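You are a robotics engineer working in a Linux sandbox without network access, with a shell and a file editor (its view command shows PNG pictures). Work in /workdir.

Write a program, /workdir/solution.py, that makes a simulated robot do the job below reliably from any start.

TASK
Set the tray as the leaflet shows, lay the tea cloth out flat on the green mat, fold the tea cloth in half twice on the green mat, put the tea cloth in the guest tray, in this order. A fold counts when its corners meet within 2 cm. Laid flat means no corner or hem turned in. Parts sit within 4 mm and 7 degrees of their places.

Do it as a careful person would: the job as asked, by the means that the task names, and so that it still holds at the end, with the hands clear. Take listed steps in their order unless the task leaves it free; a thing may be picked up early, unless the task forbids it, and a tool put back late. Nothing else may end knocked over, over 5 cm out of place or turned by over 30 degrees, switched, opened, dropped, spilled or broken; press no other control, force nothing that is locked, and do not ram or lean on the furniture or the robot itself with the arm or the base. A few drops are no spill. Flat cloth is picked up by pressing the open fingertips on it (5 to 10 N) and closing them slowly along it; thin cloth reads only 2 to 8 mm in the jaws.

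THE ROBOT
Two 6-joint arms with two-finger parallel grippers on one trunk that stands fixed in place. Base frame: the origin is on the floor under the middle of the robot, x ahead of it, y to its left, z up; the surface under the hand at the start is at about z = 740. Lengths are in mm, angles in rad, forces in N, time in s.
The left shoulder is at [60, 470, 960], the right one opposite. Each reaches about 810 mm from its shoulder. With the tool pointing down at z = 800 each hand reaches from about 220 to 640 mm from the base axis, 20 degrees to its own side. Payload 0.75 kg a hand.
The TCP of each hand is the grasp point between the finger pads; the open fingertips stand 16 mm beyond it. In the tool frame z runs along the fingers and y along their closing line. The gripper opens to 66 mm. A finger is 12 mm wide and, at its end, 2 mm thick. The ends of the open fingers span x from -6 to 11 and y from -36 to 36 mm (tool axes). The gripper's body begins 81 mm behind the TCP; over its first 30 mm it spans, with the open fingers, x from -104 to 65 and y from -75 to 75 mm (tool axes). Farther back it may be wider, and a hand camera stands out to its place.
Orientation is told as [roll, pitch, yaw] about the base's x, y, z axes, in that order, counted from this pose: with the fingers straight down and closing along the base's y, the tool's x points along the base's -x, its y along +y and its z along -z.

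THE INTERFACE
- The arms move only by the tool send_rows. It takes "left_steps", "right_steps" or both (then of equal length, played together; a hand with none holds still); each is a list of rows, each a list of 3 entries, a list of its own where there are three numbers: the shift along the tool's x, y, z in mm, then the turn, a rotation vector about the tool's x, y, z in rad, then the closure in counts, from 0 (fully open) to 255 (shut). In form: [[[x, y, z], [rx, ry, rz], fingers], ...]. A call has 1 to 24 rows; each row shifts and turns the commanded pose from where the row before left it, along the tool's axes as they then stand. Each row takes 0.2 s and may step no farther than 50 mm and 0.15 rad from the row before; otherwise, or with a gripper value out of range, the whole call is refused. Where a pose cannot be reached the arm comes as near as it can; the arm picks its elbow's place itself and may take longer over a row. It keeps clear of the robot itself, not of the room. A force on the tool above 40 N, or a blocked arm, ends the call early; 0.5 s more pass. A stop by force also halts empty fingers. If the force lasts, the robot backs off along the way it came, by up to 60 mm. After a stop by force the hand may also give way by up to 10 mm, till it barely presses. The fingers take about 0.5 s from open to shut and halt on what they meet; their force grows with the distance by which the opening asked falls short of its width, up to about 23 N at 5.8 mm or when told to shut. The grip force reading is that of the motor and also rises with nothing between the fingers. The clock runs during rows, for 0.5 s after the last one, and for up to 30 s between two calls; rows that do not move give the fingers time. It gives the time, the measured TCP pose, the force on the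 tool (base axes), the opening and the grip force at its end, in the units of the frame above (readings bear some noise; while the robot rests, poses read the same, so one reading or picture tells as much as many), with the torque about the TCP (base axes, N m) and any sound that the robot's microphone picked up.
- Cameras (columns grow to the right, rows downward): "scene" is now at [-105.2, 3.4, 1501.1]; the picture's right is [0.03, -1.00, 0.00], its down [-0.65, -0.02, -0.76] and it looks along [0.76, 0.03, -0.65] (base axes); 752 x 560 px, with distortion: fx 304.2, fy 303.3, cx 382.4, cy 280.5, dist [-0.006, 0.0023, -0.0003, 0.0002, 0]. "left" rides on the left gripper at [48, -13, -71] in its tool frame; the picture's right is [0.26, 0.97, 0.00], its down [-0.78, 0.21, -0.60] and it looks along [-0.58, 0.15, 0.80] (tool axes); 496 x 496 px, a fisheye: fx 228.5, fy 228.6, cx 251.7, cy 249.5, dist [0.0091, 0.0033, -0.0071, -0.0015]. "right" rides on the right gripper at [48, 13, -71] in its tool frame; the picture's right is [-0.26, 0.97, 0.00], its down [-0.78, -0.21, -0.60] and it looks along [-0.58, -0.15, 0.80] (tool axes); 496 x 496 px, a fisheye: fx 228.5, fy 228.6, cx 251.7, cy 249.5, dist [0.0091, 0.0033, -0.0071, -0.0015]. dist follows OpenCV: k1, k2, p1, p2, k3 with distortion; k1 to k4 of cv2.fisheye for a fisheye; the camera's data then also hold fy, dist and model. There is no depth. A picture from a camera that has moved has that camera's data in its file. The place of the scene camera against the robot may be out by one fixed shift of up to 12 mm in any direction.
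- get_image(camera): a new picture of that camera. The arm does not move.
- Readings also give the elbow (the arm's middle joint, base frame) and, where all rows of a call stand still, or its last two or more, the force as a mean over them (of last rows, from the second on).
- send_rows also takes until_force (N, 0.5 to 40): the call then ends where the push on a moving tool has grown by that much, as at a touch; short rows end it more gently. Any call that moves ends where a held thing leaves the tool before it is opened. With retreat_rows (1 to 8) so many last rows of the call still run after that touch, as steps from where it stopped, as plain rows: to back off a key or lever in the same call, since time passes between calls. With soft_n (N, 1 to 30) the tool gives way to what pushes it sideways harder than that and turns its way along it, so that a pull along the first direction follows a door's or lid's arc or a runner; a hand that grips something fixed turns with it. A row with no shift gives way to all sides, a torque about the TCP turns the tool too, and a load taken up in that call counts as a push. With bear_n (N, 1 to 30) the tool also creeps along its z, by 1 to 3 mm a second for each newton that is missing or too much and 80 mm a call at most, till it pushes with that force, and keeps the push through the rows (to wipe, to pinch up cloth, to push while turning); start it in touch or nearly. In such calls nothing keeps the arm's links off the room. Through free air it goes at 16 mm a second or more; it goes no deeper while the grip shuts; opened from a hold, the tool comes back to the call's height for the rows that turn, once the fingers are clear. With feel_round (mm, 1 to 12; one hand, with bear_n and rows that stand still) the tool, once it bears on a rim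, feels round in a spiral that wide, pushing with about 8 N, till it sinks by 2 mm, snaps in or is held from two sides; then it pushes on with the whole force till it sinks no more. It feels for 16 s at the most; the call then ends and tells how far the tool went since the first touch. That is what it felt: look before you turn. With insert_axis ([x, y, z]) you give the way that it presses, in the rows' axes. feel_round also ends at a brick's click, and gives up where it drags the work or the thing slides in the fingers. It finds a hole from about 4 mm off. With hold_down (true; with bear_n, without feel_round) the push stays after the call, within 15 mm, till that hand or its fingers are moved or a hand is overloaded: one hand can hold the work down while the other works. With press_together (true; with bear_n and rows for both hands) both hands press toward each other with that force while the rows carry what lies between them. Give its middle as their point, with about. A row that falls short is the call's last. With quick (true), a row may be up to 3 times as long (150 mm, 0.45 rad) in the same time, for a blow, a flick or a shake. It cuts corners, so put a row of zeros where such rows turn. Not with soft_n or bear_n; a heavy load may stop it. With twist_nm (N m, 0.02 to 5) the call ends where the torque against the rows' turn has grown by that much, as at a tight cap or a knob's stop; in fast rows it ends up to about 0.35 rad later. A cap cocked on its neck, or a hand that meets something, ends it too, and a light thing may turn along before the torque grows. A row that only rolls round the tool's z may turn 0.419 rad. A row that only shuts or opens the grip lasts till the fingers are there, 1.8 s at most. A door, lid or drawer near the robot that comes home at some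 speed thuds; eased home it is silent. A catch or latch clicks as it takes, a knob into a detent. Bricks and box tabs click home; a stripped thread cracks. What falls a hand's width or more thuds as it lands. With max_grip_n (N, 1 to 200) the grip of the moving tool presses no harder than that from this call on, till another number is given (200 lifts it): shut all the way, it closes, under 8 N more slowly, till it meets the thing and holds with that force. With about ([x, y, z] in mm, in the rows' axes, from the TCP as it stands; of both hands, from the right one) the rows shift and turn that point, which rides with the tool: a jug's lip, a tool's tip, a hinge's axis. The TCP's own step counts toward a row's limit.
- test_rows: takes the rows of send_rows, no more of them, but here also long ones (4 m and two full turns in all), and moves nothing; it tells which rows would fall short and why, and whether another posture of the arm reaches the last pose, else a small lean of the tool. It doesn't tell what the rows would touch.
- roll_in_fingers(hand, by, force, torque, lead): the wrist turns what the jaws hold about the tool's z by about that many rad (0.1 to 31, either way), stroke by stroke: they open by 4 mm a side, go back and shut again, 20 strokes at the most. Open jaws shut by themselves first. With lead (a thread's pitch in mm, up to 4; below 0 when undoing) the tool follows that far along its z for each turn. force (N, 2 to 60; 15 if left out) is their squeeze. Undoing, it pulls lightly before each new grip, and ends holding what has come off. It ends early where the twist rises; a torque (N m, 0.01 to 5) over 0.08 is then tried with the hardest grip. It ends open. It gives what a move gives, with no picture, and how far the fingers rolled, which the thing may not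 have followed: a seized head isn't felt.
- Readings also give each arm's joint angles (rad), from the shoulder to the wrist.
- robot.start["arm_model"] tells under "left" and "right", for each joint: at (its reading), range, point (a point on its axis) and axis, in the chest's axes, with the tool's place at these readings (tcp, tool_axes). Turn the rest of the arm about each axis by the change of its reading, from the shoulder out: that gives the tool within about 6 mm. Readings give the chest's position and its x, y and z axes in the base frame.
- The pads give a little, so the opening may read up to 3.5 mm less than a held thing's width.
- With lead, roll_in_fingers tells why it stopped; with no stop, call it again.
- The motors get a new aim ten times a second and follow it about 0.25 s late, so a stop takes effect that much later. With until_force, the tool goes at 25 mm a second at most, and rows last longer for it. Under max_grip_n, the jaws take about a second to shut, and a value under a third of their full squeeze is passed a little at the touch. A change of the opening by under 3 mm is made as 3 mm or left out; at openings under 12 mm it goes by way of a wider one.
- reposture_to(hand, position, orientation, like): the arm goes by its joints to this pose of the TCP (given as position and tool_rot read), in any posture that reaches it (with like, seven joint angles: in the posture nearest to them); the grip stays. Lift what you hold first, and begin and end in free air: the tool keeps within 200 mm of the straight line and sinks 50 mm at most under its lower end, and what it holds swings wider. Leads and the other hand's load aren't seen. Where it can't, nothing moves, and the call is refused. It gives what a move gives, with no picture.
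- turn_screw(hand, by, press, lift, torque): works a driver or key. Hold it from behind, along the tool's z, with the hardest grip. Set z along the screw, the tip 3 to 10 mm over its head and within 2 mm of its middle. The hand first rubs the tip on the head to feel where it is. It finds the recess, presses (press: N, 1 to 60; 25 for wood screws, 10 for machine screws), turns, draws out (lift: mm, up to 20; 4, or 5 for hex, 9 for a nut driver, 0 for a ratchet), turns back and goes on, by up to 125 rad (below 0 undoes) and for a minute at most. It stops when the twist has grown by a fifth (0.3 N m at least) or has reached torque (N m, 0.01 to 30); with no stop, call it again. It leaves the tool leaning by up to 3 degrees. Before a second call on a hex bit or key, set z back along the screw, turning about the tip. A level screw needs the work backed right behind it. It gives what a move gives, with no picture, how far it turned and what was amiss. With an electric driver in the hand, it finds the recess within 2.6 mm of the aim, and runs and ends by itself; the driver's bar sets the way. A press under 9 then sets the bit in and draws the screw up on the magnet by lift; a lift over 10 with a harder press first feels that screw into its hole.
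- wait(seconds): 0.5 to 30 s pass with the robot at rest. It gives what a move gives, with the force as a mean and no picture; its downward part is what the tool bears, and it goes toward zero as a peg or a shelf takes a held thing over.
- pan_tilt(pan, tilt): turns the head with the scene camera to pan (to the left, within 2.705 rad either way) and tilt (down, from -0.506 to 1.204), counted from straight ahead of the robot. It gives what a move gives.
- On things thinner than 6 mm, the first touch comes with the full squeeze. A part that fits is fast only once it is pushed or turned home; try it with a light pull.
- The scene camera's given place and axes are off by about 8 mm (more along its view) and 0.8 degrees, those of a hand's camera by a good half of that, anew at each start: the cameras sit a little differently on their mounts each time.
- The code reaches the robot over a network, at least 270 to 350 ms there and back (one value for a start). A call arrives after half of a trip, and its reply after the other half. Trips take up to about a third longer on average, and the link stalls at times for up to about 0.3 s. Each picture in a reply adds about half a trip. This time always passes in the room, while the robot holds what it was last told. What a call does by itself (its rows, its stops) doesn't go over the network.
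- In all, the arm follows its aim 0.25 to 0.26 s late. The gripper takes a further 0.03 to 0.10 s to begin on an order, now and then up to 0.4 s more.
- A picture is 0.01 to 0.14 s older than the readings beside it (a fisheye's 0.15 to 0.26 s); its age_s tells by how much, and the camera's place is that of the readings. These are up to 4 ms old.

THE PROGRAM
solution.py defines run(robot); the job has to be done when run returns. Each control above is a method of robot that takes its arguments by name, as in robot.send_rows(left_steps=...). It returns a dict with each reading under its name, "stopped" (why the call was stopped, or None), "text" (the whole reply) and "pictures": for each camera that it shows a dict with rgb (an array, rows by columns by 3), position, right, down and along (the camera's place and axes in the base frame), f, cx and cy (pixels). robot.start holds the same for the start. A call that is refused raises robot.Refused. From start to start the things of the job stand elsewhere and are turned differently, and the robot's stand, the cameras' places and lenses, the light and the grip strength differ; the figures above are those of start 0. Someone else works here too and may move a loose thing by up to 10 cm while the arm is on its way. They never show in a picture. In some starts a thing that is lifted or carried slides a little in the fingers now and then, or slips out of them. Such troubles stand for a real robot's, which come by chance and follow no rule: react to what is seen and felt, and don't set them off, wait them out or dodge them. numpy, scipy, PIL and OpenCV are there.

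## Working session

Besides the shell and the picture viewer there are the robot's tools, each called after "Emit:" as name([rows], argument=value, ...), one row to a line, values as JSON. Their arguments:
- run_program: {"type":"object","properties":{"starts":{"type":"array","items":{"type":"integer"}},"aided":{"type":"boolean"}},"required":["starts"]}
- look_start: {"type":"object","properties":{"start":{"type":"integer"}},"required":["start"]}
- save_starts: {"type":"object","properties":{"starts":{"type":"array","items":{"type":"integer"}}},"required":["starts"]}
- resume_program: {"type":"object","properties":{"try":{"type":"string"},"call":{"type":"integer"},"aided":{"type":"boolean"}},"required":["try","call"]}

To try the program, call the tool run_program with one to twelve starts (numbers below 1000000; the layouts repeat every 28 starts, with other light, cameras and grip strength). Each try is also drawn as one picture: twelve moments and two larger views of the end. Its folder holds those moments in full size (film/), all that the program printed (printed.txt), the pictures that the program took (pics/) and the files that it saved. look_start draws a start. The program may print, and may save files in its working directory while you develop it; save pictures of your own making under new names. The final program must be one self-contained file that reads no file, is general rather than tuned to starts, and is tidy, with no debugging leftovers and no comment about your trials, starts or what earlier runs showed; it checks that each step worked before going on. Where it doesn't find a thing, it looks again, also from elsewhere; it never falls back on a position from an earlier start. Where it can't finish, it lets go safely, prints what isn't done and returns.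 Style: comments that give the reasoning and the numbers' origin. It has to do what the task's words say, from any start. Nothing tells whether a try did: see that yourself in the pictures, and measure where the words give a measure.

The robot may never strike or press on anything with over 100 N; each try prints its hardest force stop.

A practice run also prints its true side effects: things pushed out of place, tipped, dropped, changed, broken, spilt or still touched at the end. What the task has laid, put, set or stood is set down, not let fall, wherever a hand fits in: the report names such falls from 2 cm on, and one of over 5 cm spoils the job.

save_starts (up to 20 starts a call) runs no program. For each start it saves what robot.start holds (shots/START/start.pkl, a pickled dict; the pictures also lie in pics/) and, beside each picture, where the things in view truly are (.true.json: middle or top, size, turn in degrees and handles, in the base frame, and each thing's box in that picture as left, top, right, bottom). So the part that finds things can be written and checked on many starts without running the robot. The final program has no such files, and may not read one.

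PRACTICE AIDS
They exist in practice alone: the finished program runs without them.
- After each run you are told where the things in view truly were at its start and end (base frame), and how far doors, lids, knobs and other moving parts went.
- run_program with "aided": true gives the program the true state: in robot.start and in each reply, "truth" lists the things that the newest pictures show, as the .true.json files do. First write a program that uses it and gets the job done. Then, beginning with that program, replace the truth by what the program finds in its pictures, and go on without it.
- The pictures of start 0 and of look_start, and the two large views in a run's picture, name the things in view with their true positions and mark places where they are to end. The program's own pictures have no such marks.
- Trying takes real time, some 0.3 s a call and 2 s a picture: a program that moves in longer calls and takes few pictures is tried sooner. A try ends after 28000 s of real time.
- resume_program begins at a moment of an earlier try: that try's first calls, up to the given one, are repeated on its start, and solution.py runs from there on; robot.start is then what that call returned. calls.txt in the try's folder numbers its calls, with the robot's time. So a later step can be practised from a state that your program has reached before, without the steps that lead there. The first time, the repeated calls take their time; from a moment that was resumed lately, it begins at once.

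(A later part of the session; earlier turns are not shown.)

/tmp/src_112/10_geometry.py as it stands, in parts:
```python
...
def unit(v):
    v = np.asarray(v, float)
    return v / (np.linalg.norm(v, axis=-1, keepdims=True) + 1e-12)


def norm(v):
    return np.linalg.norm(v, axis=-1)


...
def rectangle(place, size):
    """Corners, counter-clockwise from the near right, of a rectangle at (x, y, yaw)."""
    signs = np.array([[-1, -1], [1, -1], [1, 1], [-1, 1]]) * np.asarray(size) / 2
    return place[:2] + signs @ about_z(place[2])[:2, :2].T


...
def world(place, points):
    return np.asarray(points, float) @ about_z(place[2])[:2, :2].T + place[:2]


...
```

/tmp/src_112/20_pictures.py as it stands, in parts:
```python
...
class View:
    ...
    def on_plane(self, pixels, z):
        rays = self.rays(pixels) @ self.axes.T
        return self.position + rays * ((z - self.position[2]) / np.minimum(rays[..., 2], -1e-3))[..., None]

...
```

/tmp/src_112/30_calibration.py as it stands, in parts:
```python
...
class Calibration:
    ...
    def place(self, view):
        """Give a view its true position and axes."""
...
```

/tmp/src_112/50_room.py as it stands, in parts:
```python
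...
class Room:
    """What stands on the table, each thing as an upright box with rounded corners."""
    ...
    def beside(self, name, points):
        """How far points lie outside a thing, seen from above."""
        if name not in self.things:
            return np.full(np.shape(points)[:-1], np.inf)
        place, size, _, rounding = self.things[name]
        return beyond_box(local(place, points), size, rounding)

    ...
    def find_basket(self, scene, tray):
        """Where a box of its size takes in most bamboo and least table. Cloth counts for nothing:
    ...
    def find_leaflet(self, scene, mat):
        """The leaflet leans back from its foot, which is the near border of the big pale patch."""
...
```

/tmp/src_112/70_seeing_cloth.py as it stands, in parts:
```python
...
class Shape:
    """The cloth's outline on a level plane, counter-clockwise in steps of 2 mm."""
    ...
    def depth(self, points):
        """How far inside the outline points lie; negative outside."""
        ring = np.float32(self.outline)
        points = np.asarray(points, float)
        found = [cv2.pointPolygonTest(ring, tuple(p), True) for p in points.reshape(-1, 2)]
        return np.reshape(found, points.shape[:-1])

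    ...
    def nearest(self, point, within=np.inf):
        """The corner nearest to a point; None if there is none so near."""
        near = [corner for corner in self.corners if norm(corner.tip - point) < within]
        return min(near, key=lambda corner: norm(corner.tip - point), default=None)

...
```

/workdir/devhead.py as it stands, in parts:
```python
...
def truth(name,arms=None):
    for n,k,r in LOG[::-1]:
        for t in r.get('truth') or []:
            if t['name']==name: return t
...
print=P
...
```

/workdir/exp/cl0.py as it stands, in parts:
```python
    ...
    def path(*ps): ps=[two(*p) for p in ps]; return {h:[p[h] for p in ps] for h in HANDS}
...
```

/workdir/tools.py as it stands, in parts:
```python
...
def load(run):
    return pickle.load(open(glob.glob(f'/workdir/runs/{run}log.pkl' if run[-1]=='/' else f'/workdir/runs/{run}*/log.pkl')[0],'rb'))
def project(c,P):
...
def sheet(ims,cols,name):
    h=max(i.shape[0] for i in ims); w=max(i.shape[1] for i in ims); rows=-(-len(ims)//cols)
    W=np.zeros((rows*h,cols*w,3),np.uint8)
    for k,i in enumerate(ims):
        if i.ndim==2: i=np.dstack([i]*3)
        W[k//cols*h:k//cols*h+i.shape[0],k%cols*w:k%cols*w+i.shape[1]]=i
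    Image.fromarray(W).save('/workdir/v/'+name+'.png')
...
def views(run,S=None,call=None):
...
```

```bash
cd /workdir; for r in 111_start92 111_start93 111_start101 111_start85 106_start45; do echo $r; grep "SURVEY\|> stroke\|> hang\|first_f" runs/$r/out.txt | grep -v "SURVEY in\|out_of" | sed 's/\]\] \[.*/]]/' | cut -c1-160 | head -22; done; grep -n "SURVEY" runs/111_start92/out.txt | awk '{print $1}' | tr '\n' ' '
```

```text
111_start92
[65] SURVEY draw_out t 139 area 0.60 box 293 256 0.60 775.00 [[285, -91, 741], [518, -259, 750], [458, -11, 744], [415, 104, 758]]
[70] SURVEY room t 156 area 0.61 box 292 267 0.61 776.00 [[285, -91, 741], [518, -259, 750], [458, -11, 744], [417, 92, 776]]
[70] > hang_and_lay True True {'left': [284.0, -92.0], 'right': [526.0, -256.0]}
[95] SURVEY hang_and_lay t 223 area 0.76 lack 8.7 0.80 769.00 [[309, 36, 741], [316, -240, 741], [538, -244, 741], [587, 37, 744]]
[95] > hang_and_lay True True {'left': [589.0, 40.0], 'right': [307.0, 38.0]}
[119] SURVEY hang_and_lay t 281 area 0.91 lack 2.5 0.95 755.00 [[317, -255, 741], [589, -239, 741], [604, 36, 741], [308, 33, 745]]
[128] > stroke {'left': ([379.0, 20.0], [-1.0, 18.0]), 'right': ([387.0, -209.0], [1.0, -18.0])}
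[130] SURVEY stroke t 305 area 0.96 lack 1.7 0.99 756.00 [[300, -248, 743], [591, -240, 741], [602, 41, 741], [304, 44, 745]]
[137] > stroke {'left': ([587.0, 24.0], [4.0, 17.0]), 'right': ([329.0, -234.0], [-5.0, -6.0])}
[140] SURVEY stroke t 328 area 0.96 lack 1.3 1.00 747.00 [[302, -251, 741], [599, -247, 741], [603, 52, 741], [304, 44, 745]]
[144] > stroke {'left': ([321.0, 26.0], [-5.0, 7.0]), 'right': ([576.0, -228.0], [13.0, -4.0])}
[146] SURVEY stroke t 347 area 0.98 lack 0.7 1.00 747.00 [[311, -254, 741], [610, -246, 741], [604, 54, 741], [305, 43, 745]]
[146] > first_fold
[207] SURVEY recover t 483 area 0.41 box 260 154 0.42 754.00 [[467, -186, 746], [468, -181, 744], [248, -165, 666], [247, -161, 669]]
[207] > hang_and_lay True True {'left': [479.0, -34.0], 'right': [217.0, -27.0]}
[235] SURVEY hang_and_lay t 551 area 0.37 box 143 288 0.40 770.00 [[407, 24, 743], [389, 33, 749], [408, -198, 741], [427, -192, 758]]
[235] > hang_and_lay True True {'left': [296.0, -1.0], 'right': [311.0, -246.0]}
[262] SURVEY hang_and_lay t 616 area 0.35 box 153 280 0.36 782.00 [[466, 18, 743], [369, 46, 741], [407, -219, 741], [436, -197, 772]]
[262] > hang_and_lay False True {'left': [467.0, 15.0], 'right': [440.0, -230.0]}
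[286] SURVEY hang_and_lay t 686 area 0.48 box 236 305 0.50 777.00 [[605, 36, 747], [395, -87, 741], [622, -278, 741], [640, -202, 748]]
    self.second_fold(self.first_fold(self.spread()))
111_start93
[45] > hang_and_lay True True {'left': [226.0, 72.0], 'right': [484.0, -31.0]}
[67] SURVEY hang_and_lay t 154 area 0.87 lack 4.4 0.90 770.00 [[318, 137, 741], [320, -115, 741], [586, -128, 741], [592, 171, 744]]
[67] > hang_and_lay True True {'left': [314.0, -118.0], 'right': [586.0, -132.0]}
[96] SURVEY hang_and_lay t 227 area 0.88 lack 4.7 0.92 771.00 [[575, 194, 741], [328, 129, 741], [306, -116, 741], [594, -103, 744]]
[104] > stroke {'left': ([554.0, 160.0], [36.0, 2.0]), 'right': ([361.0, 147.0], [-36.0, -2.0])}
[107] SURVEY stroke t 254 area 0.93 lack 2.5 0.97 756.00 [[552, 199, 741], [285, 136, 741], [304, -123, 741], [597, -94, 744]]
[112] > stroke {'left': ([555.0, 44.0], [25.0, 0.0])}
[115] SURVEY stroke t 276 area 0.94 lack 2.7 0.98 757.00 [[575, 193, 741], [299, 145, 741], [315, -122, 741], [612, -100, 744]]
[122] > stroke {'left': ([326.0, 140.0], [-22.0, 13.0]), 'right': ([593.0, -88.0], [6.0, -5.0])}
[124] SURVEY stroke t 298 area 0.93 lack 1.7 0.97 750.00 [[568, 196, 741], [286, 163, 741], [321, -120, 741], [615, -95, 744]]
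[130] > stroke {'left': ([553.0, 175.0], [21.0, 8.0]), 'right': ([335.0, -106.0], [1.0, -10.0])}
[132] SURVEY stroke t 318 area 0.95 lack 1.0 0.98 749.00 [[589, 196, 741], [294, 165, 741], [322, -126, 741], [615, -96, 744]]
[132] > first_fold
[151] SURVEY recover t 359 area 0.32 box 128 307 0.35 772.00 [[463, 163, 741], [406, 147, 741], [454, -109, 741], [458, -112, 746]]
[151] > hang_and_lay False True {'left': [476.0, 159.0], 'right': [460.0, -112.0]}
[180] SURVEY hang_and_lay t 442 area 0.59 box 269 261 0.60 782.00 [[618, 147, 741], [373, 76, 741], [515, -108, 741], [568, -98, 741]]
[180] > hang_and_lay True True {'left': [633.0, 141.0], 'right': [374.0, 83.0]}
[207] SURVEY hang_and_lay t 507 area 0.85 box 297 289 0.88 763.00 [[302, 156, 745], [309, -120, 741], [587, -134, 741], [522, 93, 741]]
[207] > hang_and_lay True True {'left': [299.0, -120.0], 'right': [584.0, -137.0]}
[231] SURVEY hang_and_lay t 571 area 0.92 lack 2.3 0.95 758.00 [[596, 185, 741], [315, 170, 741], [304, -118, 741], [577, -101, 752]]
[236] > stroke {'left': ([330.0, 152.0], [-18.0, 13.0]), 'right': ([571.0, -91.0], [16.0, -16.0])}
[238] SURVEY stroke t 591 area 0.97 lack 1.2 1.00 753.00 [[599, 182, 741], [303, 177, 741], [308, -122, 741], [589, -107, 753]]
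111_start101
[47] > hang_and_lay True True {'left': [273.0, 90.0], 'right': [487.0, -79.0]}
[68] SURVEY hang_and_lay t 163 area 0.74 box 283 265 0.78 777.00 [[314, 113, 753], [337, -162, 742], [550, -153, 741], [603, 109, 744]]
[68] > hang_and_lay True True {'left': [609.0, 110.0], 'right': [321.0, 108.0]}
[92] SURVEY hang_and_lay t 234 area 0.92 box 307 299 0.96 762.00 [[300, -160, 742], [590, -188, 741], [603, 109, 741], [308, 115, 743]]
[92] > hang_and_lay False True {'left': [605.0, 111.0], 'right': [593.0, -188.0]}
[112] SURVEY hang_and_lay t 294 area 0.90 lack 2.9 0.95 764.00 [[333, -179, 748], [599, -158, 741], [636, 97, 741], [348, 116, 742]]
[119] > stroke {'left': ([367.0, 96.0], [-18.0, 11.0]), 'right': ([608.0, -145.0], [14.0, -23.0])}
[121] SURVEY stroke t 316 area 0.88 lack 3.7 0.93 756.00 [[335, -175, 750], [607, -170, 741], [628, 87, 741], [348, 114, 742]]
[127] > stroke {'left': ([603.0, 76.0], [24.0, 22.0]), 'right': ([362.0, -158.0], [-14.0, -12.0])}
[129] SURVEY stroke t 339 area 0.94 lack 2.3 0.98 757.00 [[325, -179, 745], [605, -171, 741], [651, 95, 741], [357, 118, 743]]
[136] > stroke {'left': ([375.0, 97.0], [-19.0, 11.0]), 'right': ([616.0, -152.0], [7.0, -21.0])}
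[138] SURVEY stroke t 361 area 0.93 lack 2.0 0.96 753.00 [[325, -174, 745], [605, -188, 741], [637, 91, 741], [350, 120, 742]]
[144] > stroke {'left': ([368.0, 100.0], [-12.0, 7.0]), 'right': ([615.0, -166.0], [2.0, -17.0])}
[146] SURVEY stroke t 382 area 0.92 lack 2.0 0.96 753.00 [[323, -176, 745], [602, -194, 741], [639, 85, 741], [351, 118, 743]]
[150] > stroke {'left': ([370.0, 98.0], [-14.0, 7.0]), 'right': ([610.0, -174.0], [1.0, -17.0])}
[152] SURVEY stroke t 400 area 0.92 lack 2.5 0.97 753.00 [[318, -181, 746], [598, -200, 741], [635, 77, 741], [348, 114, 743]]
[152] > hang_and_lay True True {'left': [349.0, 113.0], 'right': [323.0, -184.0]}
[176] SURVEY hang_and_lay t 461 area 0.84 lack 5.4 0.87 770.00 [[325, -166, 751], [604, -140, 754], [567, 88, 741], [312, 127, 742]]
[181] > stroke {'left': ([576.0, 83.0], [18.0, 39.0]), 'right': ([353.0, -153.0], [-17.0, -13.0])}
[183] SURVEY stroke t 483 area 0.80 lack 6.9 0.84 769.00 [[320, -160, 745], [593, -117, 753], [587, 119, 742], [316, 133, 741]]
[187] > stroke {'left': ([576.0, 93.0], [-2.0, 34.0]), 'right': ([585.0, -103.0], [2.0, -34.0])}
[189] SURVEY stroke t 502 area 0.80 lack 6.8 0.84 765.00 [[321, -160, 745], [596, -112, 753], [586, 123, 741], [316, 133, 741]]
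111_start85
[47] > hang_and_lay True True {'left': [265.0, 63.0], 'right': [478.0, -131.0]}
[73] SURVEY hang_and_lay t 152 area 0.79 box 285 285 0.81 769.00 [[307, 86, 757], [319, -197, 741], [564, -197, 741], [537, 61, 741]]
[73] > hang_and_lay True True {'left': [568.0, 85.0], 'right': [320.0, 83.0]}
[101] SURVEY hang_and_lay t 220 area 0.89 lack 3.9 0.92 759.00 [[306, -186, 753], [595, -177, 741], [592, 117, 747], [341, 68, 741]]
[108] > stroke {'left': ([574.0, 92.0], [39.0, 1.0]), 'right': ([386.0, 86.0], [-39.0, -1.0])}
[111] SURVEY stroke t 245 area 0.89 lack 3.4 0.92 754.00 [[302, -180, 751], [595, -177, 741], [607, 107, 743], [330, 93, 750]]
[117] > stroke {'left': ([343.0, 74.0], [-14.0, 21.0]), 'right': ([580.0, -163.0], [15.0, -15.0])}
[119] SURVEY stroke t 265 area 0.95 lack 1.2 0.99 750.00 [[308, -182, 744], [606, -185, 741], [603, 115, 744], [323, 107, 750]]
[125] > stroke {'left': ([334.0, 87.0], [-8.0, 11.0]), 'right': ([592.0, -170.0], [5.0, -3.0])}
[127] SURVEY stroke t 285 area 0.95 lack 1.2 0.98 750.00 [[313, -178, 744], [611, -180, 741], [602, 120, 743], [323, 109, 750]]
[132] > stroke {'left': ([590.0, 101.0], [9.0, -0.0]), 'right': ([334.0, -161.0], [-5.0, -16.0])}
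[134] SURVEY stroke t 305 area 0.96 lack 1.2 1.00 750.00 [[311, -189, 743], [609, -181, 741], [608, 115, 743], [323, 102, 750]]
[141] > stroke {'left': ([333.0, 81.0], [-7.0, 11.0]), 'right': ([592.0, -168.0], [8.0, -6.0])}
[143] SURVEY stroke t 326 area 0.96 lack 1.0 1.00 750.00 [[314, -182, 744], [614, -176, 741], [603, 124, 743], [320, 107, 750]]
[143] > first_fold
[194] SURVEY recover t 453 area 0.38 box 251 153 0.42 771.00 [[458, -196, 745], [458, -193, 742], [239, -161, 652], [304, -141, 744]]
[194] > hang_and_lay True False {'left': [219.0, -98.0], 'right': [464.0, -200.0]}
[220] SURVEY hang_and_lay t 516 area 0.27 box 144 251 0.28 786.00 [[335, -190, 757], [337, -182, 749], [393, 42, 741], [342, -8, 752]]
[220] > hang_and_lay True False {'left': [391.0, 69.0], 'right': [323.0, -150.0]}
[246] SURVEY hang_and_lay t 590 area 0.30 box 144 261 0.32 782.00 [[320, -181, 749], [303, -154, 742], [378, 32, 742], [265, 49, 750]]
[246] > hang_and_lay True True {'left': [267.0, 43.0], 'right': [331.0, -182.0]}
[267] SURVEY hang_and_lay t 651 area 0.68 box 288 255 0.70 772.00 [[316, -176, 761], [503, -157, 741], [527, 54, 741], [333, 72, 752]]
106_start45
[46] > hang_and_lay True True {'left': [255.0, 89.0], 'right': [489.0, -83.0]}
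[67] SURVEY hang_and_lay t 151 area 0.81 lack 6.7 0.86 765.00 [[311, 115, 758], [343, -170, 741], [576, -171, 741], [572, 104, 741]]
[75] > stroke {'left': ([337.0, 99.0], [-20.0, 8.0]), 'right': ([565.0, -154.0], [33.0, -8.0])}
[77] SURVEY stroke t 173 area 0.87 lack 4.0 0.92 768.00 [[288, 114, 746], [348, -177, 741], [615, -162, 741], [562, 115, 741]]
[83] > stroke {'left': ([560.0, 110.0], [15.0, 14.0]), 'right': ([360.0, -159.0], [-24.0, -19.0])}
[85] SURVEY stroke t 194 area 0.91 lack 2.6 0.95 763.00 [[298, 117, 746], [322, -181, 741], [607, -163, 741], [574, 120, 741]]
[89] > stroke {'left': ([462.0, 101.0], [-1.0, 16.0]), 'right': ([481.0, -131.0], [1.0, -16.0])}
[91] SURVEY stroke t 212 area 0.92 lack 2.3 0.96 755.00 [[297, 122, 746], [319, -176, 742], [606, -165, 741], [574, 120, 741]]
[97] > stroke {'left': ([568.0, 114.0], [11.0, 7.0]), 'right': ([336.0, -162.0], [-10.0, -5.0])}
[99] SURVEY stroke t 233 area 0.94 box 305 298 0.98 755.00 [[302, 124, 746], [312, -174, 741], [606, -167, 741], [584, 117, 741]]
[99] > hang_and_lay True True {'left': [311.0, -178.0], 'right': [603.0, -165.0]}
[127] SURVEY hang_and_lay t 314 area 0.90 lack 3.3 0.94 759.00 [[598, 139, 746], [330, 115, 741], [307, -149, 753], [593, -159, 741]]
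[133] > stroke {'left': ([341.0, 95.0], [-22.0, 21.0]), 'right': ([583.0, -138.0], [14.0, -10.0])}
[135] SURVEY stroke t 335 area 0.90 lack 3.0 0.94 756.00 [[588, 136, 747], [314, 137, 755], [309, -144, 754], [601, -158, 741]]
[141] > stroke {'left': ([569.0, 119.0], [19.0, 9.0]), 'right': ([331.0, -134.0], [-9.0, -11.0])}
[143] SURVEY stroke t 356 area 0.96 lack 0.9 1.00 749.00 [[604, 141, 744], [310, 139, 747], [303, -157, 749], [600, -156, 741]]
[143] > first_fold
[206] SURVEY second_fold t 511 area 0.25 box 159 157 0.27 771.00 [[457, -180, 755], [472, -166, 741], [446, -183, 752], [447, -172, 746]]
[214] SURVEY slide_packet t 542 area 0.24 box 159 163 0.28 772.00 [[487, -47, 758], [472, -32, 741], [490, -59, 752], [479, -58, 746]]
3:[30] 9:[48] 13:[65] 16:[70] 20:[95] 24:[119] 27:[130] 30:[140] 33:[146] 51:[207] 56:[235] 60:[262] 64:[286] 
```

```bash
cd /workdir; cat > t72.py <<'E'
from tools import *
import os,re
seen={}
for d in sorted(glob.glob('runs/11[012]_*')+glob.glob('runs/106_*')+glob.glob('runs/08[345]_*'),reverse=True):
    s=int(d.split('start')[1]); 
    if s%28 in seen: continue
    try: V,c,S=views(os.path.basename(d)+'/')
    except Exception as e: continue
    sc=[v for v in V.values() if v.name=='scene']; v=sc[min(1,len(sc)-1)]
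    R=S.Room(); m=c.value['mat']; R.find_leaflet(v,m); R.find_basket(v,c.value['tray'])
    p,size=R.things['leaflet'][:2]; ends=S.world(p,[[-90,-size[1]/2],[-90,size[1]/2]])
    xs=np.arange(500,800.)
    first=lambda ys:min([xs[(R.beside('leaflet',np.c_[xs,0*xs+y])<0).argmax()] if (R.beside('leaflet',np.c_[xs,0*xs+y])<0).any() else 999 for y in ys])
    seen[s%28]=1
    print(s%28,os.path.basename(d),'mat',m.round(2),'foot',ends.round().tolist(),'free over cloth',first(m[1]+np.arange(-150,151,30))-m[0].round(),'over strip',first(np.arange(-190,-30,20)),'strip end',min(475,m[0]+40).__round__()+150)
E
python3 t72.py | sort -n; cat src/40_arms.py | sed -n 63,232p
```

```text
0 112_start112 mat [459.66  28.26  -0.  ] foot [[645.0, -267.0], [635.0, 167.0]] free over cloth 176.0 over strip 641.0 strip end 625
1 111_start85 mat [468.65 -71.3   -0.  ] foot [[635.0, -236.0], [721.0, 183.0]] free over cloth 169.0 over strip 645.0 strip end 625
2 111_start86 mat [423.09  82.66   0.  ] foot [[642.0, -201.0], [592.0, 226.0]] free over cloth 172.0 over strip 625.0 strip end 613
3 112_start115 mat [460.05 -71.82  -0.  ] foot [[759.0, -341.0], [740.0, 93.0]] free over cloth 281.0 over strip 747.0 strip end 625
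4 111_start88 mat [466.02 -72.48  -0.  ] foot [[712.0, -387.0], [705.0, 44.0]] free over cloth 240.0 over strip 707.0 strip end 625
6 111_start90 mat [466.76  30.74  -0.  ] foot [[752.0, -206.0], [733.0, 228.0]] free over cloth 269.0 over strip 746.0 strip end 625
7 112_start119 mat [ 5.0733e+02 -7.4390e+01 -1.0000e-02] foot [[798.0, -195.0], [772.0, 186.0]] free over cloth 273.0 over strip 788.0 strip end 625
8 111_start92 mat [ 4.6579e+02 -6.8500e+01  1.0000e-02] foot [[691.0, -283.0], [695.0, 148.0]] free over cloth 226.0 over strip 692.0 strip end 625
9 111_start93 mat [ 4.6331e+02  2.7090e+01 -1.0000e-02] foot [[748.0, -118.0], [751.0, 318.0]] free over cloth 286.0 over strip 748.0 strip end 625
10 112_start122 mat [ 4.6233e+02  2.7170e+01 -1.0000e-02] foot [[730.0, -125.0], [702.0, 304.0]] free over cloth 249.0 over strip 726.0 strip end 625
11 112_start123 mat [469.36 -69.55  -0.  ] foot [[595.0, -248.0], [620.0, 187.0]] free over cloth 128.0 over strip 598.0 strip end 625
12 111_start96 mat [462.65 -70.38  -0.  ] foot [[705.0, -289.0], [702.0, 143.0]] free over cloth 240.0 over strip 704.0 strip end 625
13 111_start97 mat [462.56 -69.79   0.  ] foot [[680.0, -216.0], [743.0, 207.0]] free over cloth 222.0 over strip 685.0 strip end 625
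14 111_start98 mat [ 4.6265e+02 -7.5150e+01 -1.0000e-02] foot [[691.0, -294.0], [716.0, 138.0]] free over cloth 233.0 over strip 698.0 strip end 625
15 112_start127 mat [ 418.69 -122.31   -0.  ] foot [[683.0, -425.0], [665.0, 11.0]] free over cloth 247.0 over strip 668.0 strip end 609
16 111_start100 mat [463.59  29.37  -0.  ] foot [[732.0, -210.0], [746.0, 224.0]] free over cloth 271.0 over strip 733.0 strip end 625
17 111_start101 mat [468.77 -20.86   0.  ] foot [[739.0, -183.0], [776.0, 245.0]] free over cloth 272.0 over strip 741.0 strip end 625
18 112_start130 mat [462.4   31.76   0.  ] foot [[695.0, -159.0], [702.0, 273.0]] free over cloth 234.0 over strip 695.0 strip end 625
19 112_start131 mat [466.24 -72.29  -0.  ] foot [[771.0, -344.0], [661.0, 59.0]] free over cloth 199.0 over strip 691.0 strip end 625
21 112_start133 mat [465.12 -69.06   0.  ] foot [[713.0, -213.0], [665.0, 217.0]] free over cloth 216.0 over strip 696.0 strip end 625
22 110_start78 mat [465.5   30.62   0.  ] foot [[766.0, -240.0], [737.0, 193.0]] free over cloth 272.0 over strip 754.0 strip end 625
23 112_start135 mat [ 4.1672e+02 -1.7361e+02 -1.0000e-02] foot [[613.0, -457.0], [610.0, -21.0]] free over cloth 193.0 over strip 610.0 strip end 607
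24 112_start136 mat [ 4.6353e+02 -7.2680e+01 -1.0000e-02] foot [[750.0, -278.0], [667.0, 142.0]] free over cloth 216.0 over strip 705.0 strip end 625
25 112_start137 mat [ 415.64 -119.12    0.  ] foot [[651.0, -376.0], [707.0, 50.0]] free over cloth 250.0 over strip 676.0 strip end 606
26 110_start82 mat [468.53 -66.27   0.  ] foot [[725.0, -234.0], [772.0, 195.0]] free over cloth 259.0 over strip 731.0 strip end 625
    def _send(self, aims, **options):
        """Play joint aims, one a row and hand. Returns whether a force that was asked for stopped it."""
        count = len(next(iter(aims.values())))
        size, first = int(np.ceil(count / np.ceil(count / 24))), 0
        held = {hand: self.opening[hand] for hand in aims if self.holds(hand) and aims[hand][-1][1] == 255}
        while first < count:
            chunks = {hand: series[first:first + size] for hand, series in aims.items()}
            try:
                reply = self.robot.send_rows(**{hand + "_steps": self._rows(hand, chunks[hand]) for hand in aims}, **options)
            except self.robot.Refused as refusal:
                raise Trouble("a move was refused: %s" % refusal) from None
            self._read(reply)
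            for hand in aims:
                self.aim[hand], self.closure[hand] = chunks[hand][-1]
            stopped = reply["stopped"]
            if stopped:
                for hand in aims:       # a stop sets the command to the measured pose
                    self.aim[hand] = self.q[hand].copy()
                if "as was asked" in stopped:
                    return True
                # Cloth that only brushes a pad counts as a thing that got lost, too.
                if "left the tool" not in stopped or any(self.opening[hand] < max(0.6, width - 12) for hand, width in held.items()):
                    raise Trouble("a move was " + stopped.split(";")[0])
                first += max(int(re.search(r"row (\d+)", stopped)[1]) - 2, 1)
                continue
            short = re.findall(r"short by ([\d.]+) mm", reply["text"])
            if short:
                for hand in aims:       # the command now lies where the arm got to
                    self.aim[hand] = self.q[hand] - sag(hand, self.q[hand])
                if "meet the other arm" in reply["text"]:
                    raise Crowded()
                if max(map(float, short)) > 12:
                    raise Trouble("an arm fell short of its aim")
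            first += size
        return False

    def _rows(self, hand, aims):
        poses = [forward(hand, aim)[:2] for aim in [self.aim[hand]] + [aim for aim, _ in aims]]
        return [[((b[0] - a[0]) @ a[1]).round(3).tolist(), turn_of(a[1].T @ b[1]).round(5).tolist(), int(closure)]
                for a, b, (_, closure) in zip(poses, poses[1:], aims)]

    def holds(self, hand):
        return self.closure[hand] == 255 and self.opening[hand] > 0.6

    def _track(self, hand, poses, lengths, shares):
        """Joint angles now and at those shares of a chain of straight lines from the present pose."""
        chain = [self.pose(hand)] + poses
        ends = np.r_[0, np.cumsum(lengths)]
        track = [self.q[hand]]
        for s in shares * ends[-1]:
            i = min(np.searchsorted(ends, s, "right"), len(poses)) - 1
            track.append(self.joints(hand, between(chain[i], chain[i + 1], (s - ends[i]) / lengths[i])))
        if track[-1] is None:
            raise Trouble("the %s hand can't reach %s" % (hand, poses[-1][0].round()))
        # Where the line leaves the arm's range, the joints go straight across the gap.
        known = [i for i, q in enumerate(track) if q is not None]
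        return resampled(np.array([track[i] for i in known]), np.arange(len(track)), known)

    def _parts(self, hand, track, spin):
        """Into how many rows each step of a track has to be cut. A wrist that has to spin round
        swings the hand off its line, so it may do so only when empty and high up."""
        poses = [forward(hand, q)[:2] for q in track]
        jumps = abs(np.diff(track, axis=0)).max(1)
        if not spin and any(jump > 1.2 and (self.holds(hand) or pose[0][2] < 880) for jump, pose in zip(jumps, poses)):
            raise Trouble("a wrist would have to spin round on the way")
        return np.ceil([max(norm(b[0] - a[0]) / 41, norm(turn_of(a[1].T @ b[1])) / 0.125, jump / (0.1 if jump > 1.2 else 0.4), 1)
                        for a, b, jump in zip(poses, poses[1:], jumps)])

    def _lengths(self, hand, poses):
        chain = [self.pose(hand)] + poses
        return [max(norm(b[0] - a[0]), TURN_ARM * norm(turn_of(a[1].T @ b[1])), 1e-3)
                for a, b in zip(chain, chain[1:])]

    def move(self, paths, speed=FAST, opening=None, free=True, spin=False, **options):
        """Move hands through poses: paths is {hand: pose or list of poses}. Paths with equally
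        many poses keep step. opening is one width, or two between which it changes on the way.
        free says that the hands end clear of everything."""
        paths = {hand: path if isinstance(path, list) else [path] for hand, path in paths.items()}
        if not all(map(all, paths.values())):
            raise Trouble("a hand can't reach where it has to go")
        lengths = {hand: self._lengths(hand, path) for hand, path in paths.items()}
        if len({len(path) for path in paths.values()}) == 1:
            lengths = dict.fromkeys(paths, np.max(list(lengths.values()), 0))
        length = max(sum(legs) for legs in lengths.values())
        # Ease in and out, so that nothing swings and the joints end on their friction's edge.
        pace = np.ones(int(np.ceil(length / speed)))
        if length > 8:
            pace = np.r_[0.5, pace[1:], 0.55, 0.25]
        shares = np.cumsum(pace) / pace.sum()
        tracks = {hand: self._track(hand, path, lengths[hand], shares) for hand, path in paths.items()}
        rows = np.r_[0, np.cumsum(np.max([self._parts(hand, track, spin) for hand, track in tracks.items()], 0))]
        shares = np.interp(np.arange(rows[-1]) + 1, rows, np.r_[0, shares])
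        tracks = {hand: resampled(track, np.arange(rows[-1]) + 1, rows) for hand, track in tracks.items()}
        aims, leans = {}, {}
        for hand, track in tracks.items():
            closures = [self.closure[hand] if opening is None else
                        self.counts(np.interp(share, (0, 1), np.broadcast_to(opening, 2))) for share in shares]
            before = self.q[hand]
            lean = np.clip((self.aim[hand] + sag(hand, before) - before) / FRICTION, -1, 1)
            aims[hand], sure = [], np.zeros(6)
            for q, closure in zip(track, closures):
                lean = np.clip(lean + (q - before) / TAKE_UP, -1, 1)
                sure = np.where((q - before) * lean >= 0, sure + abs(q - before), 0)
                aims[hand].append((q - sag(hand, q) + lean * FRICTION, closure))
                before = q
            leans[hand] = lean, sure > 2 * TAKE_UP
        gaps = [hands_apart([self.pose(hand, tracks[hand][i] if hand in tracks else None) for hand in HANDS])
                for i in range(len(shares))]
        if min(gaps) < min(-6.0, gaps[0] - 1):      # the model is some 15 mm too fat
            raise Crowded()
        stopped = self._send(aims, **options)
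        if free and not stopped:
            # What a joint still lacks is a steady error of the aim; later moves make up for it.
            for hand, (lean, moved) in leans.items():
                resting = self.q[hand] - sag(hand, self.q[hand]) + lean * FRICTION
                self.aim[hand] = np.where(moved, resting, self.aim[hand])
        return stopped

    def centre(self, targets, offset=np.zeros(3), within=0.7):
        """Bring the fingertips, or a point at that offset from them in the tool's axes, over
        {hand: (x, y)}. Only the arm's foot and the wrist turn: they have little friction."""
        def spot(hand, q):
            position, axes = self.calibration.tool(hand, q)
            return (position + axes @ (TIP + offset))[:2]

        for _ in range(4):
            aims = {}
            for hand, target in targets.items():
                here = spot(hand, self.q[hand])
                if norm(target[:2] - here) > within:
                    joints = np.eye(6)[[0, 4]]
                    levers = np.array([spot(hand, self.q[hand] + 1e-3 * j) - here for j in joints]) / 1e-3
                    change = np.linalg.solve(levers.T, target[:2] - here) @ joints
                    aims[hand] = [(self.aim[hand] + np.clip(1.1 * change, -0.03, 0.03), self.closure[hand])]
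            if not aims:
                break
            self._send(aims)

    @staticmethod
    def counts(opening):
        return int(round(255 * (1 - np.clip(opening / FULL_OPEN, 0, 1))))

    def grip(self, hands, openings, **options):
        """Rows that stand still and take the fingers through these openings (mm)."""
        self._send({hand: [(self.aim[hand], self.counts(w)) for w in openings] for hand in hands}, **options)

    def glide(self, hands, openings):
        """The same at an even 0.2 s a row: a slight roll to and fro keeps rows from waiting."""
        roll = np.array([0, 0, 0, 0, 0, 0.002])
        aims = {hand: self.aim[hand] for hand in hands}
        self._send({hand: [(aims[hand] + i % 2 * roll, self.counts(w)) for i, w in enumerate(openings)] for hand in hands})

    def press(self, hands, force):
        """With the fingertips on something, shift their aim until they push with about that force.
        Returns how far each aim was raised."""
        raised = dict.fromkeys(hands, 0.0)
        for _ in range(5):
            aims = {}
            for hand in hands:
                step = np.clip((self.force[hand][2] - force) / STIFFNESS, -4, 3)
                position, axes = forward(hand, self.aim[hand])[:2]
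                aim = inverse(hand, position + step * UP, axes)
                if abs(step) > 1.2 and aim is not None:
                    aims[hand] = [(aim, self.closure[hand])]
                    raised[hand] += step
            if not aims:
                break
            self._send(aims)
        return raised
```

```bash
cd /workdir; cat > t73.py <<'E'
from tools import *
import sys,re,os
from multiprocessing import Pool
def one(d):
    run=os.path.basename(d)
    try:
        txt=open(d+'/out.txt').read()
        if 'hang_and_lay' not in txt: return []
        V,c,S=views(run+'/'); m=next(w.truth['green mat']['top'][:2] for w in V.values() if 'green mat' in w.truth)
    except Exception as e: return []
    out=[]
    for line in txt.splitlines():
        g=re.match(r'\[(\d+)\] SURVEY (hang_and_lay|stroke) t \d+ area ([\d.]+)',line)
        if g and float(g[3])>.86:
            i=int(g[1]); i=min((j for j in V if V[j].name=='scene'),key=lambda j:abs(j-i)); v=V[i]
            if 'tea cloth' not in v.truth: continue
            C=np.array(v.truth['tea cloth']['own_corners']); C[:,:2]=S.world(c.value['mat'],C[:,:2]-m)
            sh=S.Shape.seen(v,c.value['mat'][:2],(560,1300)); w=v.on_plane(v.project(C),742)[:,:2]
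            box=S.rectangle(sh.place,sh.size)
            for b in box:
                k=np.linalg.norm(w-b,axis=1).argmin(); q=sh.nearest(b,60)
                # gap between the meeting point of the hems (25..75 mm from the tip) and the outline
                j=np.argmax(sh.outline@S.unit(b-sh.place[:2])); n=len(sh.outline)
                arms=[sh.outline[(j+s*np.arange(13,34))%n] for s in(-1,1)]; d0,d1=[S.unit(a[-6:].mean(0)-a[:6].mean(0)) for a in arms]; a0,a1=[a.mean(0) for a in arms]
                t=np.linalg.lstsq(np.stack([d0,-d1],1),a1-a0,rcond=None)[0][0]; tip=a0+t*d0
                out.append((run,i,k,'scene',sh.depth(w[k]),C[k,2],q.blunt if q else -1,q.angle if q else -1,-sh.depth(tip),b[0]>sh.place[0]))
        g=re.match(r'\[(\d+)\] > first_fold',line)
        if g:
            js=[j for j in V if j>int(g[1]) and V[j].name!='scene'][:2]
            for j in js:
                v=V[j]
                if 'tea cloth' not in v.truth: continue
                C=np.array(v.truth['tea cloth']['own_corners']); C[:,:2]=S.world(c.value['mat'],C[:,:2]-m); w=v.on_plane(v.project(C),742)[:,:2]
                for k in np.argsort(np.linalg.norm(w-v.position[:2],axis=1))[:2]:
                    s2=S.Shape.seen(v,w[k],130.,scale=.5,least_area=800); q=s2 and s2.nearest(w[k],30)
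                    if s2: out.append((run,j,k,'hand',s2.depth(w[k]),C[k,2],q.blunt if q else -1,q.angle if q else -1,0,w[k,0]>C[:,0].mean()))
            break
    return out
ds=[d for r in sys.argv[1:] for d in sorted(glob.glob(f'runs/{r}_*'))]
with Pool(2) as p: R=sum(p.map(one,ds),[])
pickle.dump(R,open('/tmp/blunt.pkl','wb'))
for cam in('scene','hand'):
    G=np.array([r[4:] for r in R if r[3]==cam and r[4]<1.5],float); print(cam,len(G),'good: blunt',np.percentile(G[:,2],[50,90,95,99]).round(1),'angle',np.percentile(G[:,3],[50,90,95,99]).round(2),'wide',np.percentile(G[:,4],[50,90,95,99]).round(1))
    for r in R:
        if r[3]==cam and (r[4]>3.5 or (cam=='hand' and not 0<=r[6]<4)): print(r[0],r[1],r[2],np.round(np.array(r[4:],float),1))
E
time python3 t73.py 106 110 111 112
```

```text
scene 680 good: blunt [ 4.9  7.6  8.7 13.2] angle [1.45 1.65 1.73 1.91] wide [ 3.5  8.7 10.6 16.7]
106_start45 77 3 [ 15.1 741.    5.7   1.8   6.1   1. ]
106_start45 85 3 [ 13.1 741.    4.2   1.9  10.6   1. ]
106_start45 91 3 [ 11.1 741.    2.2   1.9  12.9   1. ]
106_start45 99 3 [ 12.3 741.    2.    2.   19.3   1. ]
110_start82 93 2 [  4.3 741.    7.8   1.4   1.2   1. ]
110_start82 100 2 [3.70e+00 7.41e+02 5.00e+00 1.60e+00 4.00e-01 1.00e+00]
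110_start82 110 2 [  4.7 741.    3.9   1.7  -1.1   1. ]
110_start82 116 2 [ 3.70e+00  7.41e+02  4.90e+00  1.60e+00 -4.00e-01  1.00e+00]
110_start82 125 2 [  4.7 741.    4.4   1.7  -0.9   1. ]
111_start101 112 1 [  5.9 741.    3.    1.7   2.1   1. ]
111_start101 121 1 [  7.6 741.    4.8   1.7   1.2   1. ]
111_start101 129 1 [  4.4 741.    3.9   1.7  -4.7   1. ]
111_start101 197 2 [  4.  741.    2.4   2.4  10.3   1. ]
111_start85 101 3 [ 10.5 741.    4.6   1.7   0.    0. ]
111_start85 111 3 [  4.7 750.    5.9   1.8  12.7   0. ]
111_start85 119 3 [  5.1 750.    3.8   2.   16.3   0. ]
111_start85 127 3 [  5.3 750.    4.5   1.9  16.1   0. ]
111_start85 134 3 [  5.2 750.    3.2   2.   15.5   0. ]
111_start85 143 3 [  5.1 750.    4.4   1.9  15.2   0. ]
111_start90 98 3 [  4.7 741.    4.5   1.7   2.8   0. ]
111_start92 119 1 [ 11.3 741.    3.9   1.6  10.5   1. ]
111_start92 130 1 [  5.7 741.    5.2   1.6  15.2   1. ]
111_start93 96 1 [  8.1 741.    6.5   1.1  -9.6   0. ]
111_start93 107 1 [  4.2 741.    4.1   1.9   5.    0. ]
111_start96 98 3 [ 37.1 741.    2.8   2.1   0.9   1. ]
111_start96 122 3 [ 24.2 741.   -1.   -1.   10.8   1. ]
111_start96 199 3 [ 19.5 741.    1.4   2.1   1.    0. ]
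111_start96 223 3 [ 23.  741.    2.8   1.9  -2.9   0. ]
111_start96 232 3 [ 21.5 741.    2.5   1.9   3.9   0. ]
111_start96 238 3 [ 22.  741.    2.7   1.9   3.1   0. ]
111_start96 251 3 [ 21.1 741.    2.6   1.9   7.4   0. ]
111_start96 261 3 [ 19.2 741.    2.    2.   13.9   0. ]
112_start123 213 1 [  8.6 741.    7.5   1.4   7.7   1. ]
112_start123 220 1 [  8.5 741.    6.7   1.4   8.8   1. ]
112_start123 228 1 [  9.4 741.    6.5   1.4   8.4   1. ]
112_start123 234 3 [  3.8 741.    7.    1.4  12.9   0. ]
112_start123 234 1 [  9.4 741.    7.3   1.4   7.8   1. ]
112_start133 92 1 [2.48e+01 7.41e+02 3.00e-01 2.20e+00 1.02e+01 1.00e+00]
112_start133 124 1 [ 13.  741.    6.    1.3   3.9   1. ]
112_start133 149 1 [  6.8 741.    1.7   2.2   8.    0. ]
112_start133 155 1 [  7.9 741.    2.1   2.   18.2   0. ]
112_start133 163 1 [  7.7 741.    2.    2.   12.7   0. ]
112_start137 235 3 [  6.6 754.    2.4   2.    6.7   0. ]
112_start137 235 1 [  9.3 741.    5.5   1.7  -1.3   1. ]
112_start137 245 3 [  5.8 755.    3.5   1.9  12.5   0. ]
112_start137 245 1 [  9.7 741.    5.1   1.6   7.3   1. ]
hand 145 good: blunt [2.2 5.  6.4 8.1] angle [1.47 1.59 1.64 1.69] wide [0. 0. 0. 0.]
106_start37 94 0 [-5.00e-01  7.47e+02  1.03e+01  1.00e+00  0.00e+00  0.00e+00]
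106_start45 147 3 [-1.00e-01  7.41e+02  8.20e+00  1.30e+00  0.00e+00  1.00e+00]
106_start49 137 3 [ -0.8 742.    4.3   1.3   0.    1. ]
106_start49 138 1 [ -1.  742.    4.1   1.3   0.    0. ]
106_start49 138 2 [-5.00e-01  7.41e+02  4.80e+00  1.30e+00  0.00e+00  1.00e+00]
110_start58 118 1 [  1.  741.    5.3   1.3   0.    0. ]
110_start60 79 1 [3.00e-01 7.41e+02 4.80e+00 1.20e+00 0.00e+00 0.00e+00]
110_start65 111 3 [-7.00e-01  7.43e+02  4.00e+00  1.30e+00  0.00e+00  0.00e+00]
110_start72 156 2 [ -1.  741.    4.7   1.5   0.    1. ]
110_start73 87 0 [-5.00e-01  7.41e+02  8.10e+00  1.20e+00  0.00e+00  0.00e+00]
110_start73 88 1 [3.00e-01 7.41e+02 6.80e+00 1.20e+00 0.00e+00 0.00e+00]
110_start74 131 2 [3.00e-01 7.41e+02 6.60e+00 1.50e+00 0.00e+00 1.00e+00]
110_start74 132 0 [ -1.  741.    4.4   1.3   0.    0. ]
110_start77 91 1 [-1.00e-01  7.43e+02  5.60e+00  1.30e+00  0.00e+00  0.00e+00]
110_start78 159 1 [1.00e-01 7.42e+02 4.60e+00 1.40e+00 0.00e+00 0.00e+00]
111_start85 146 3 [  1.5 750.    7.3   1.7   0.    0. ]
111_start88 105 0 [-6.00e-01  7.45e+02  5.30e+00  1.20e+00  0.00e+00  0.00e+00]
111_start90 123 3 [ -0.  741.    7.5   1.5   0.    0. ]
111_start90 124 0 [-4.00e-01  7.44e+02  7.50e+00  1.20e+00  0.00e+00  0.00e+00]
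111_start92 150 0 [-4.00e-01  7.41e+02  4.50e+00  1.30e+00  0.00e+00  0.00e+00]
111_start93 135 1 [-5.00e-01  7.41e+02  5.10e+00  1.50e+00  0.00e+00  0.00e+00]
111_start93 136 2 [-3.00e-01  7.41e+02  4.10e+00  1.50e+00  0.00e+00  0.00e+00]
111_start98 111 0 [ -0.9 741.    5.7   1.2   0.    0. ]
112_start127 395 2 [ -1.6 741.    5.3   1.4   0.    1. ]
112_start130 121 2 [ -1.7 741.    5.9   1.5   0.    1. ]
112_start133 166 1 [9.40e+00 7.41e+02 3.00e-01 2.40e+00 0.00e+00 0.00e+00]
112_start133 166 0 [ -1.7 741.    4.5   1.3   0.    1. ]
112_start137 248 1 [  6.5 741.    2.6   1.8   0.    1. ]
112_start137 249 3 [  6.1 755.    1.6   2.1   0.    0. ]
real	0m24.646s
user	0m37.513s
sys	0m5.376s
```

```bash
cd /workdir; python3 - <<'E'
from tools import *
V,c,S=views('112_start123/')
v=V[30]
print({k:{a:b for a,b in t.items() if a!='box'} for k,t in v.truth.items() if 'leaf' in k or 'card' in k})
R=pickle.load(open('/tmp/blunt.pkl','rb'))
ims=[]
for i,w in V.items():
    if w.name!='scene' and len(ims)<8 and i>55 and i%3==0: ims.append(w.image.clip(0,255).astype(np.uint8)[::1,::1])
sheet([cv2.resize(v.image.clip(0,255).astype(np.uint8)[60:340,240:560],(496,434))]+ims[:5],3,'a')
E
cat dry.py
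```

```text
{}
"dry run: fake robot that goes where it is told"
from t21 import *
import time, sys
BASKETS=eval(open('exp/common2.py').read().split('BASKETS=')[1].split('\n')[0])
import json
def layout(n):
    f=glob.glob(f'shots/{n}/**/*scene.true.json',recursive=True)[0]; T=json.load(open(f)); T=T if isinstance(T,list) else T.get('things',T)
    return {t['name']:t for t in T}
def make(n,base=('085_start14/',113)):
    a,room=arms_at(*base); T=layout(n); m=np.array(T['green mat']['top'][:2],float)
    a.calibration.value=dict(a.calibration.value); a.calibration.value['mat']=np.r_[m,0.]; tr=np.r_[m+[-5,-330],0.]; a.calibration.value['tray']=tr
    room=S.Room(); room.put('tray',tr,S.TRAY_SIZE,S.TRAY_TOP)
    room.put('mug',np.r_[S.world(tr,[103,-50]),0],(60,60),860.,30.); room.put('bowl',np.r_[S.world(tr,[103,50]),0],(60,60),780.,30.)
    room.put('leaflet',(690+90,m[1],0),(180,432),1010.)
    if 'bamboo basket' in T:
        b=T['bamboo basket']; room.put('basket',np.r_[b['centre'][:2] if 'centre' in b else b['middle'][:2],np.radians(b.get('turn_deg',b.get('turn',-90))+90)],(185,205),770.,25.)
    a.calls=0; a.rows=0
    def send(aims,**o):
        a.calls+=1; a.rows+=len(list(aims.values())[0])
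        for h,s in aims.items():
            a.aim[h],a.closure[h]=s[-1]; q=a.aim[h]; a.q[h]=q+S.sag(h,q); a.opening[h]=(4. if f is tray else 2.3) if a.closure[h]==255 else 66*(1-a.closure[h]/255); a.force[h]=np.array([0,0,8.])
        return False
    a._send=send; a.look=lambda cam:type('V',(),dict(position=a.pose(cam)[0]+[-90,0,90] if cam!='scene' else None))
    return S.Cloth(S.Setting(a,room))
class Fake(S.Shape):
    def _judge(s,c): c.striped=0
def fake(place,size): return Fake(None,np.linspace(S.rectangle(place,size),np.roll(S.rectangle(place,size),-1,0),80,endpoint=False).transpose(1,0,2).reshape(-1,2),742.)
def see(place,size): S.Shape.seen=classmethod(lambda *x,**k:fake(place,size))
if __name__=='__main__':
  for kv in sys.argv[2:]: exec(kv,S.__dict__)
  for n in (eval(sys.argv[1]) if len(sys.argv)>1 else range(28)):
    J=make(n); a=J.arms; low,high=J.free_width(); o=[]; goal=J.strip_place()
    place=np.array([max(335.,J.mat[0]-165)+68,np.clip(45.0,*sorted([min(low+162,(low+high)/2),max(high-162,(low+high)/2)])),0.])
    def f1(): flat=np.r_[J.mat[0],(low+high)/2,0]; see(flat,(300,300)); lg=J.let_go; J.let_go=lambda h:(o.append([np.round(a.pose(k)[1][:2,2],2).tolist() for k in S.HANDS]),lg(h)); J.see_tips=lambda v,e,w:e; J.first_fold(fake(flat,(300,300))); f2()
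    def f2():
        see(goal+[0,6,0],(138,300)); J.see_foot=lambda g:g+[12,-20,0]; so=J.slip_off
        J.slip_off=lambda h,*w:(so(h,*w),o.append((h,a.pose(h)[0].round().tolist()))); J.second_fold(goal); J.slip_off=so
    def tray():
        pk=np.array([max(460.,J.mat[0]-25)-70,goal[1]-20,0.]); box=J.compartment(); g=np.r_[S.world(box,[max(S.local(box,pk[:2])[0],228),0]),box[2]]; J.slide_packet(pk,g); a.park(); see(g,(155,155)); a.park(); so=J.slip_off
        J.slip_off=lambda h:(o.append([np.round(a.pose(k)[1][:2,2],2).tolist() for k in h]),so(h)); J.into_tray(g); a.park(); J.slide_packet(box+[10,10,.1],box)
    for f in (f1,tray):
        try: a.closure=dict.fromkeys(S.HANDS,0); a.park(); f(); a.park()
        except S.Trouble as t:
            import traceback; o.append((str(t),[f.name+':%d'%f.lineno for f in traceback.extract_tb(t.__traceback__)[2:]])); J=make(n); a=J.arms
    print(n,J.mat[:2],int(high-low),goal[1],o,flush=True)
```

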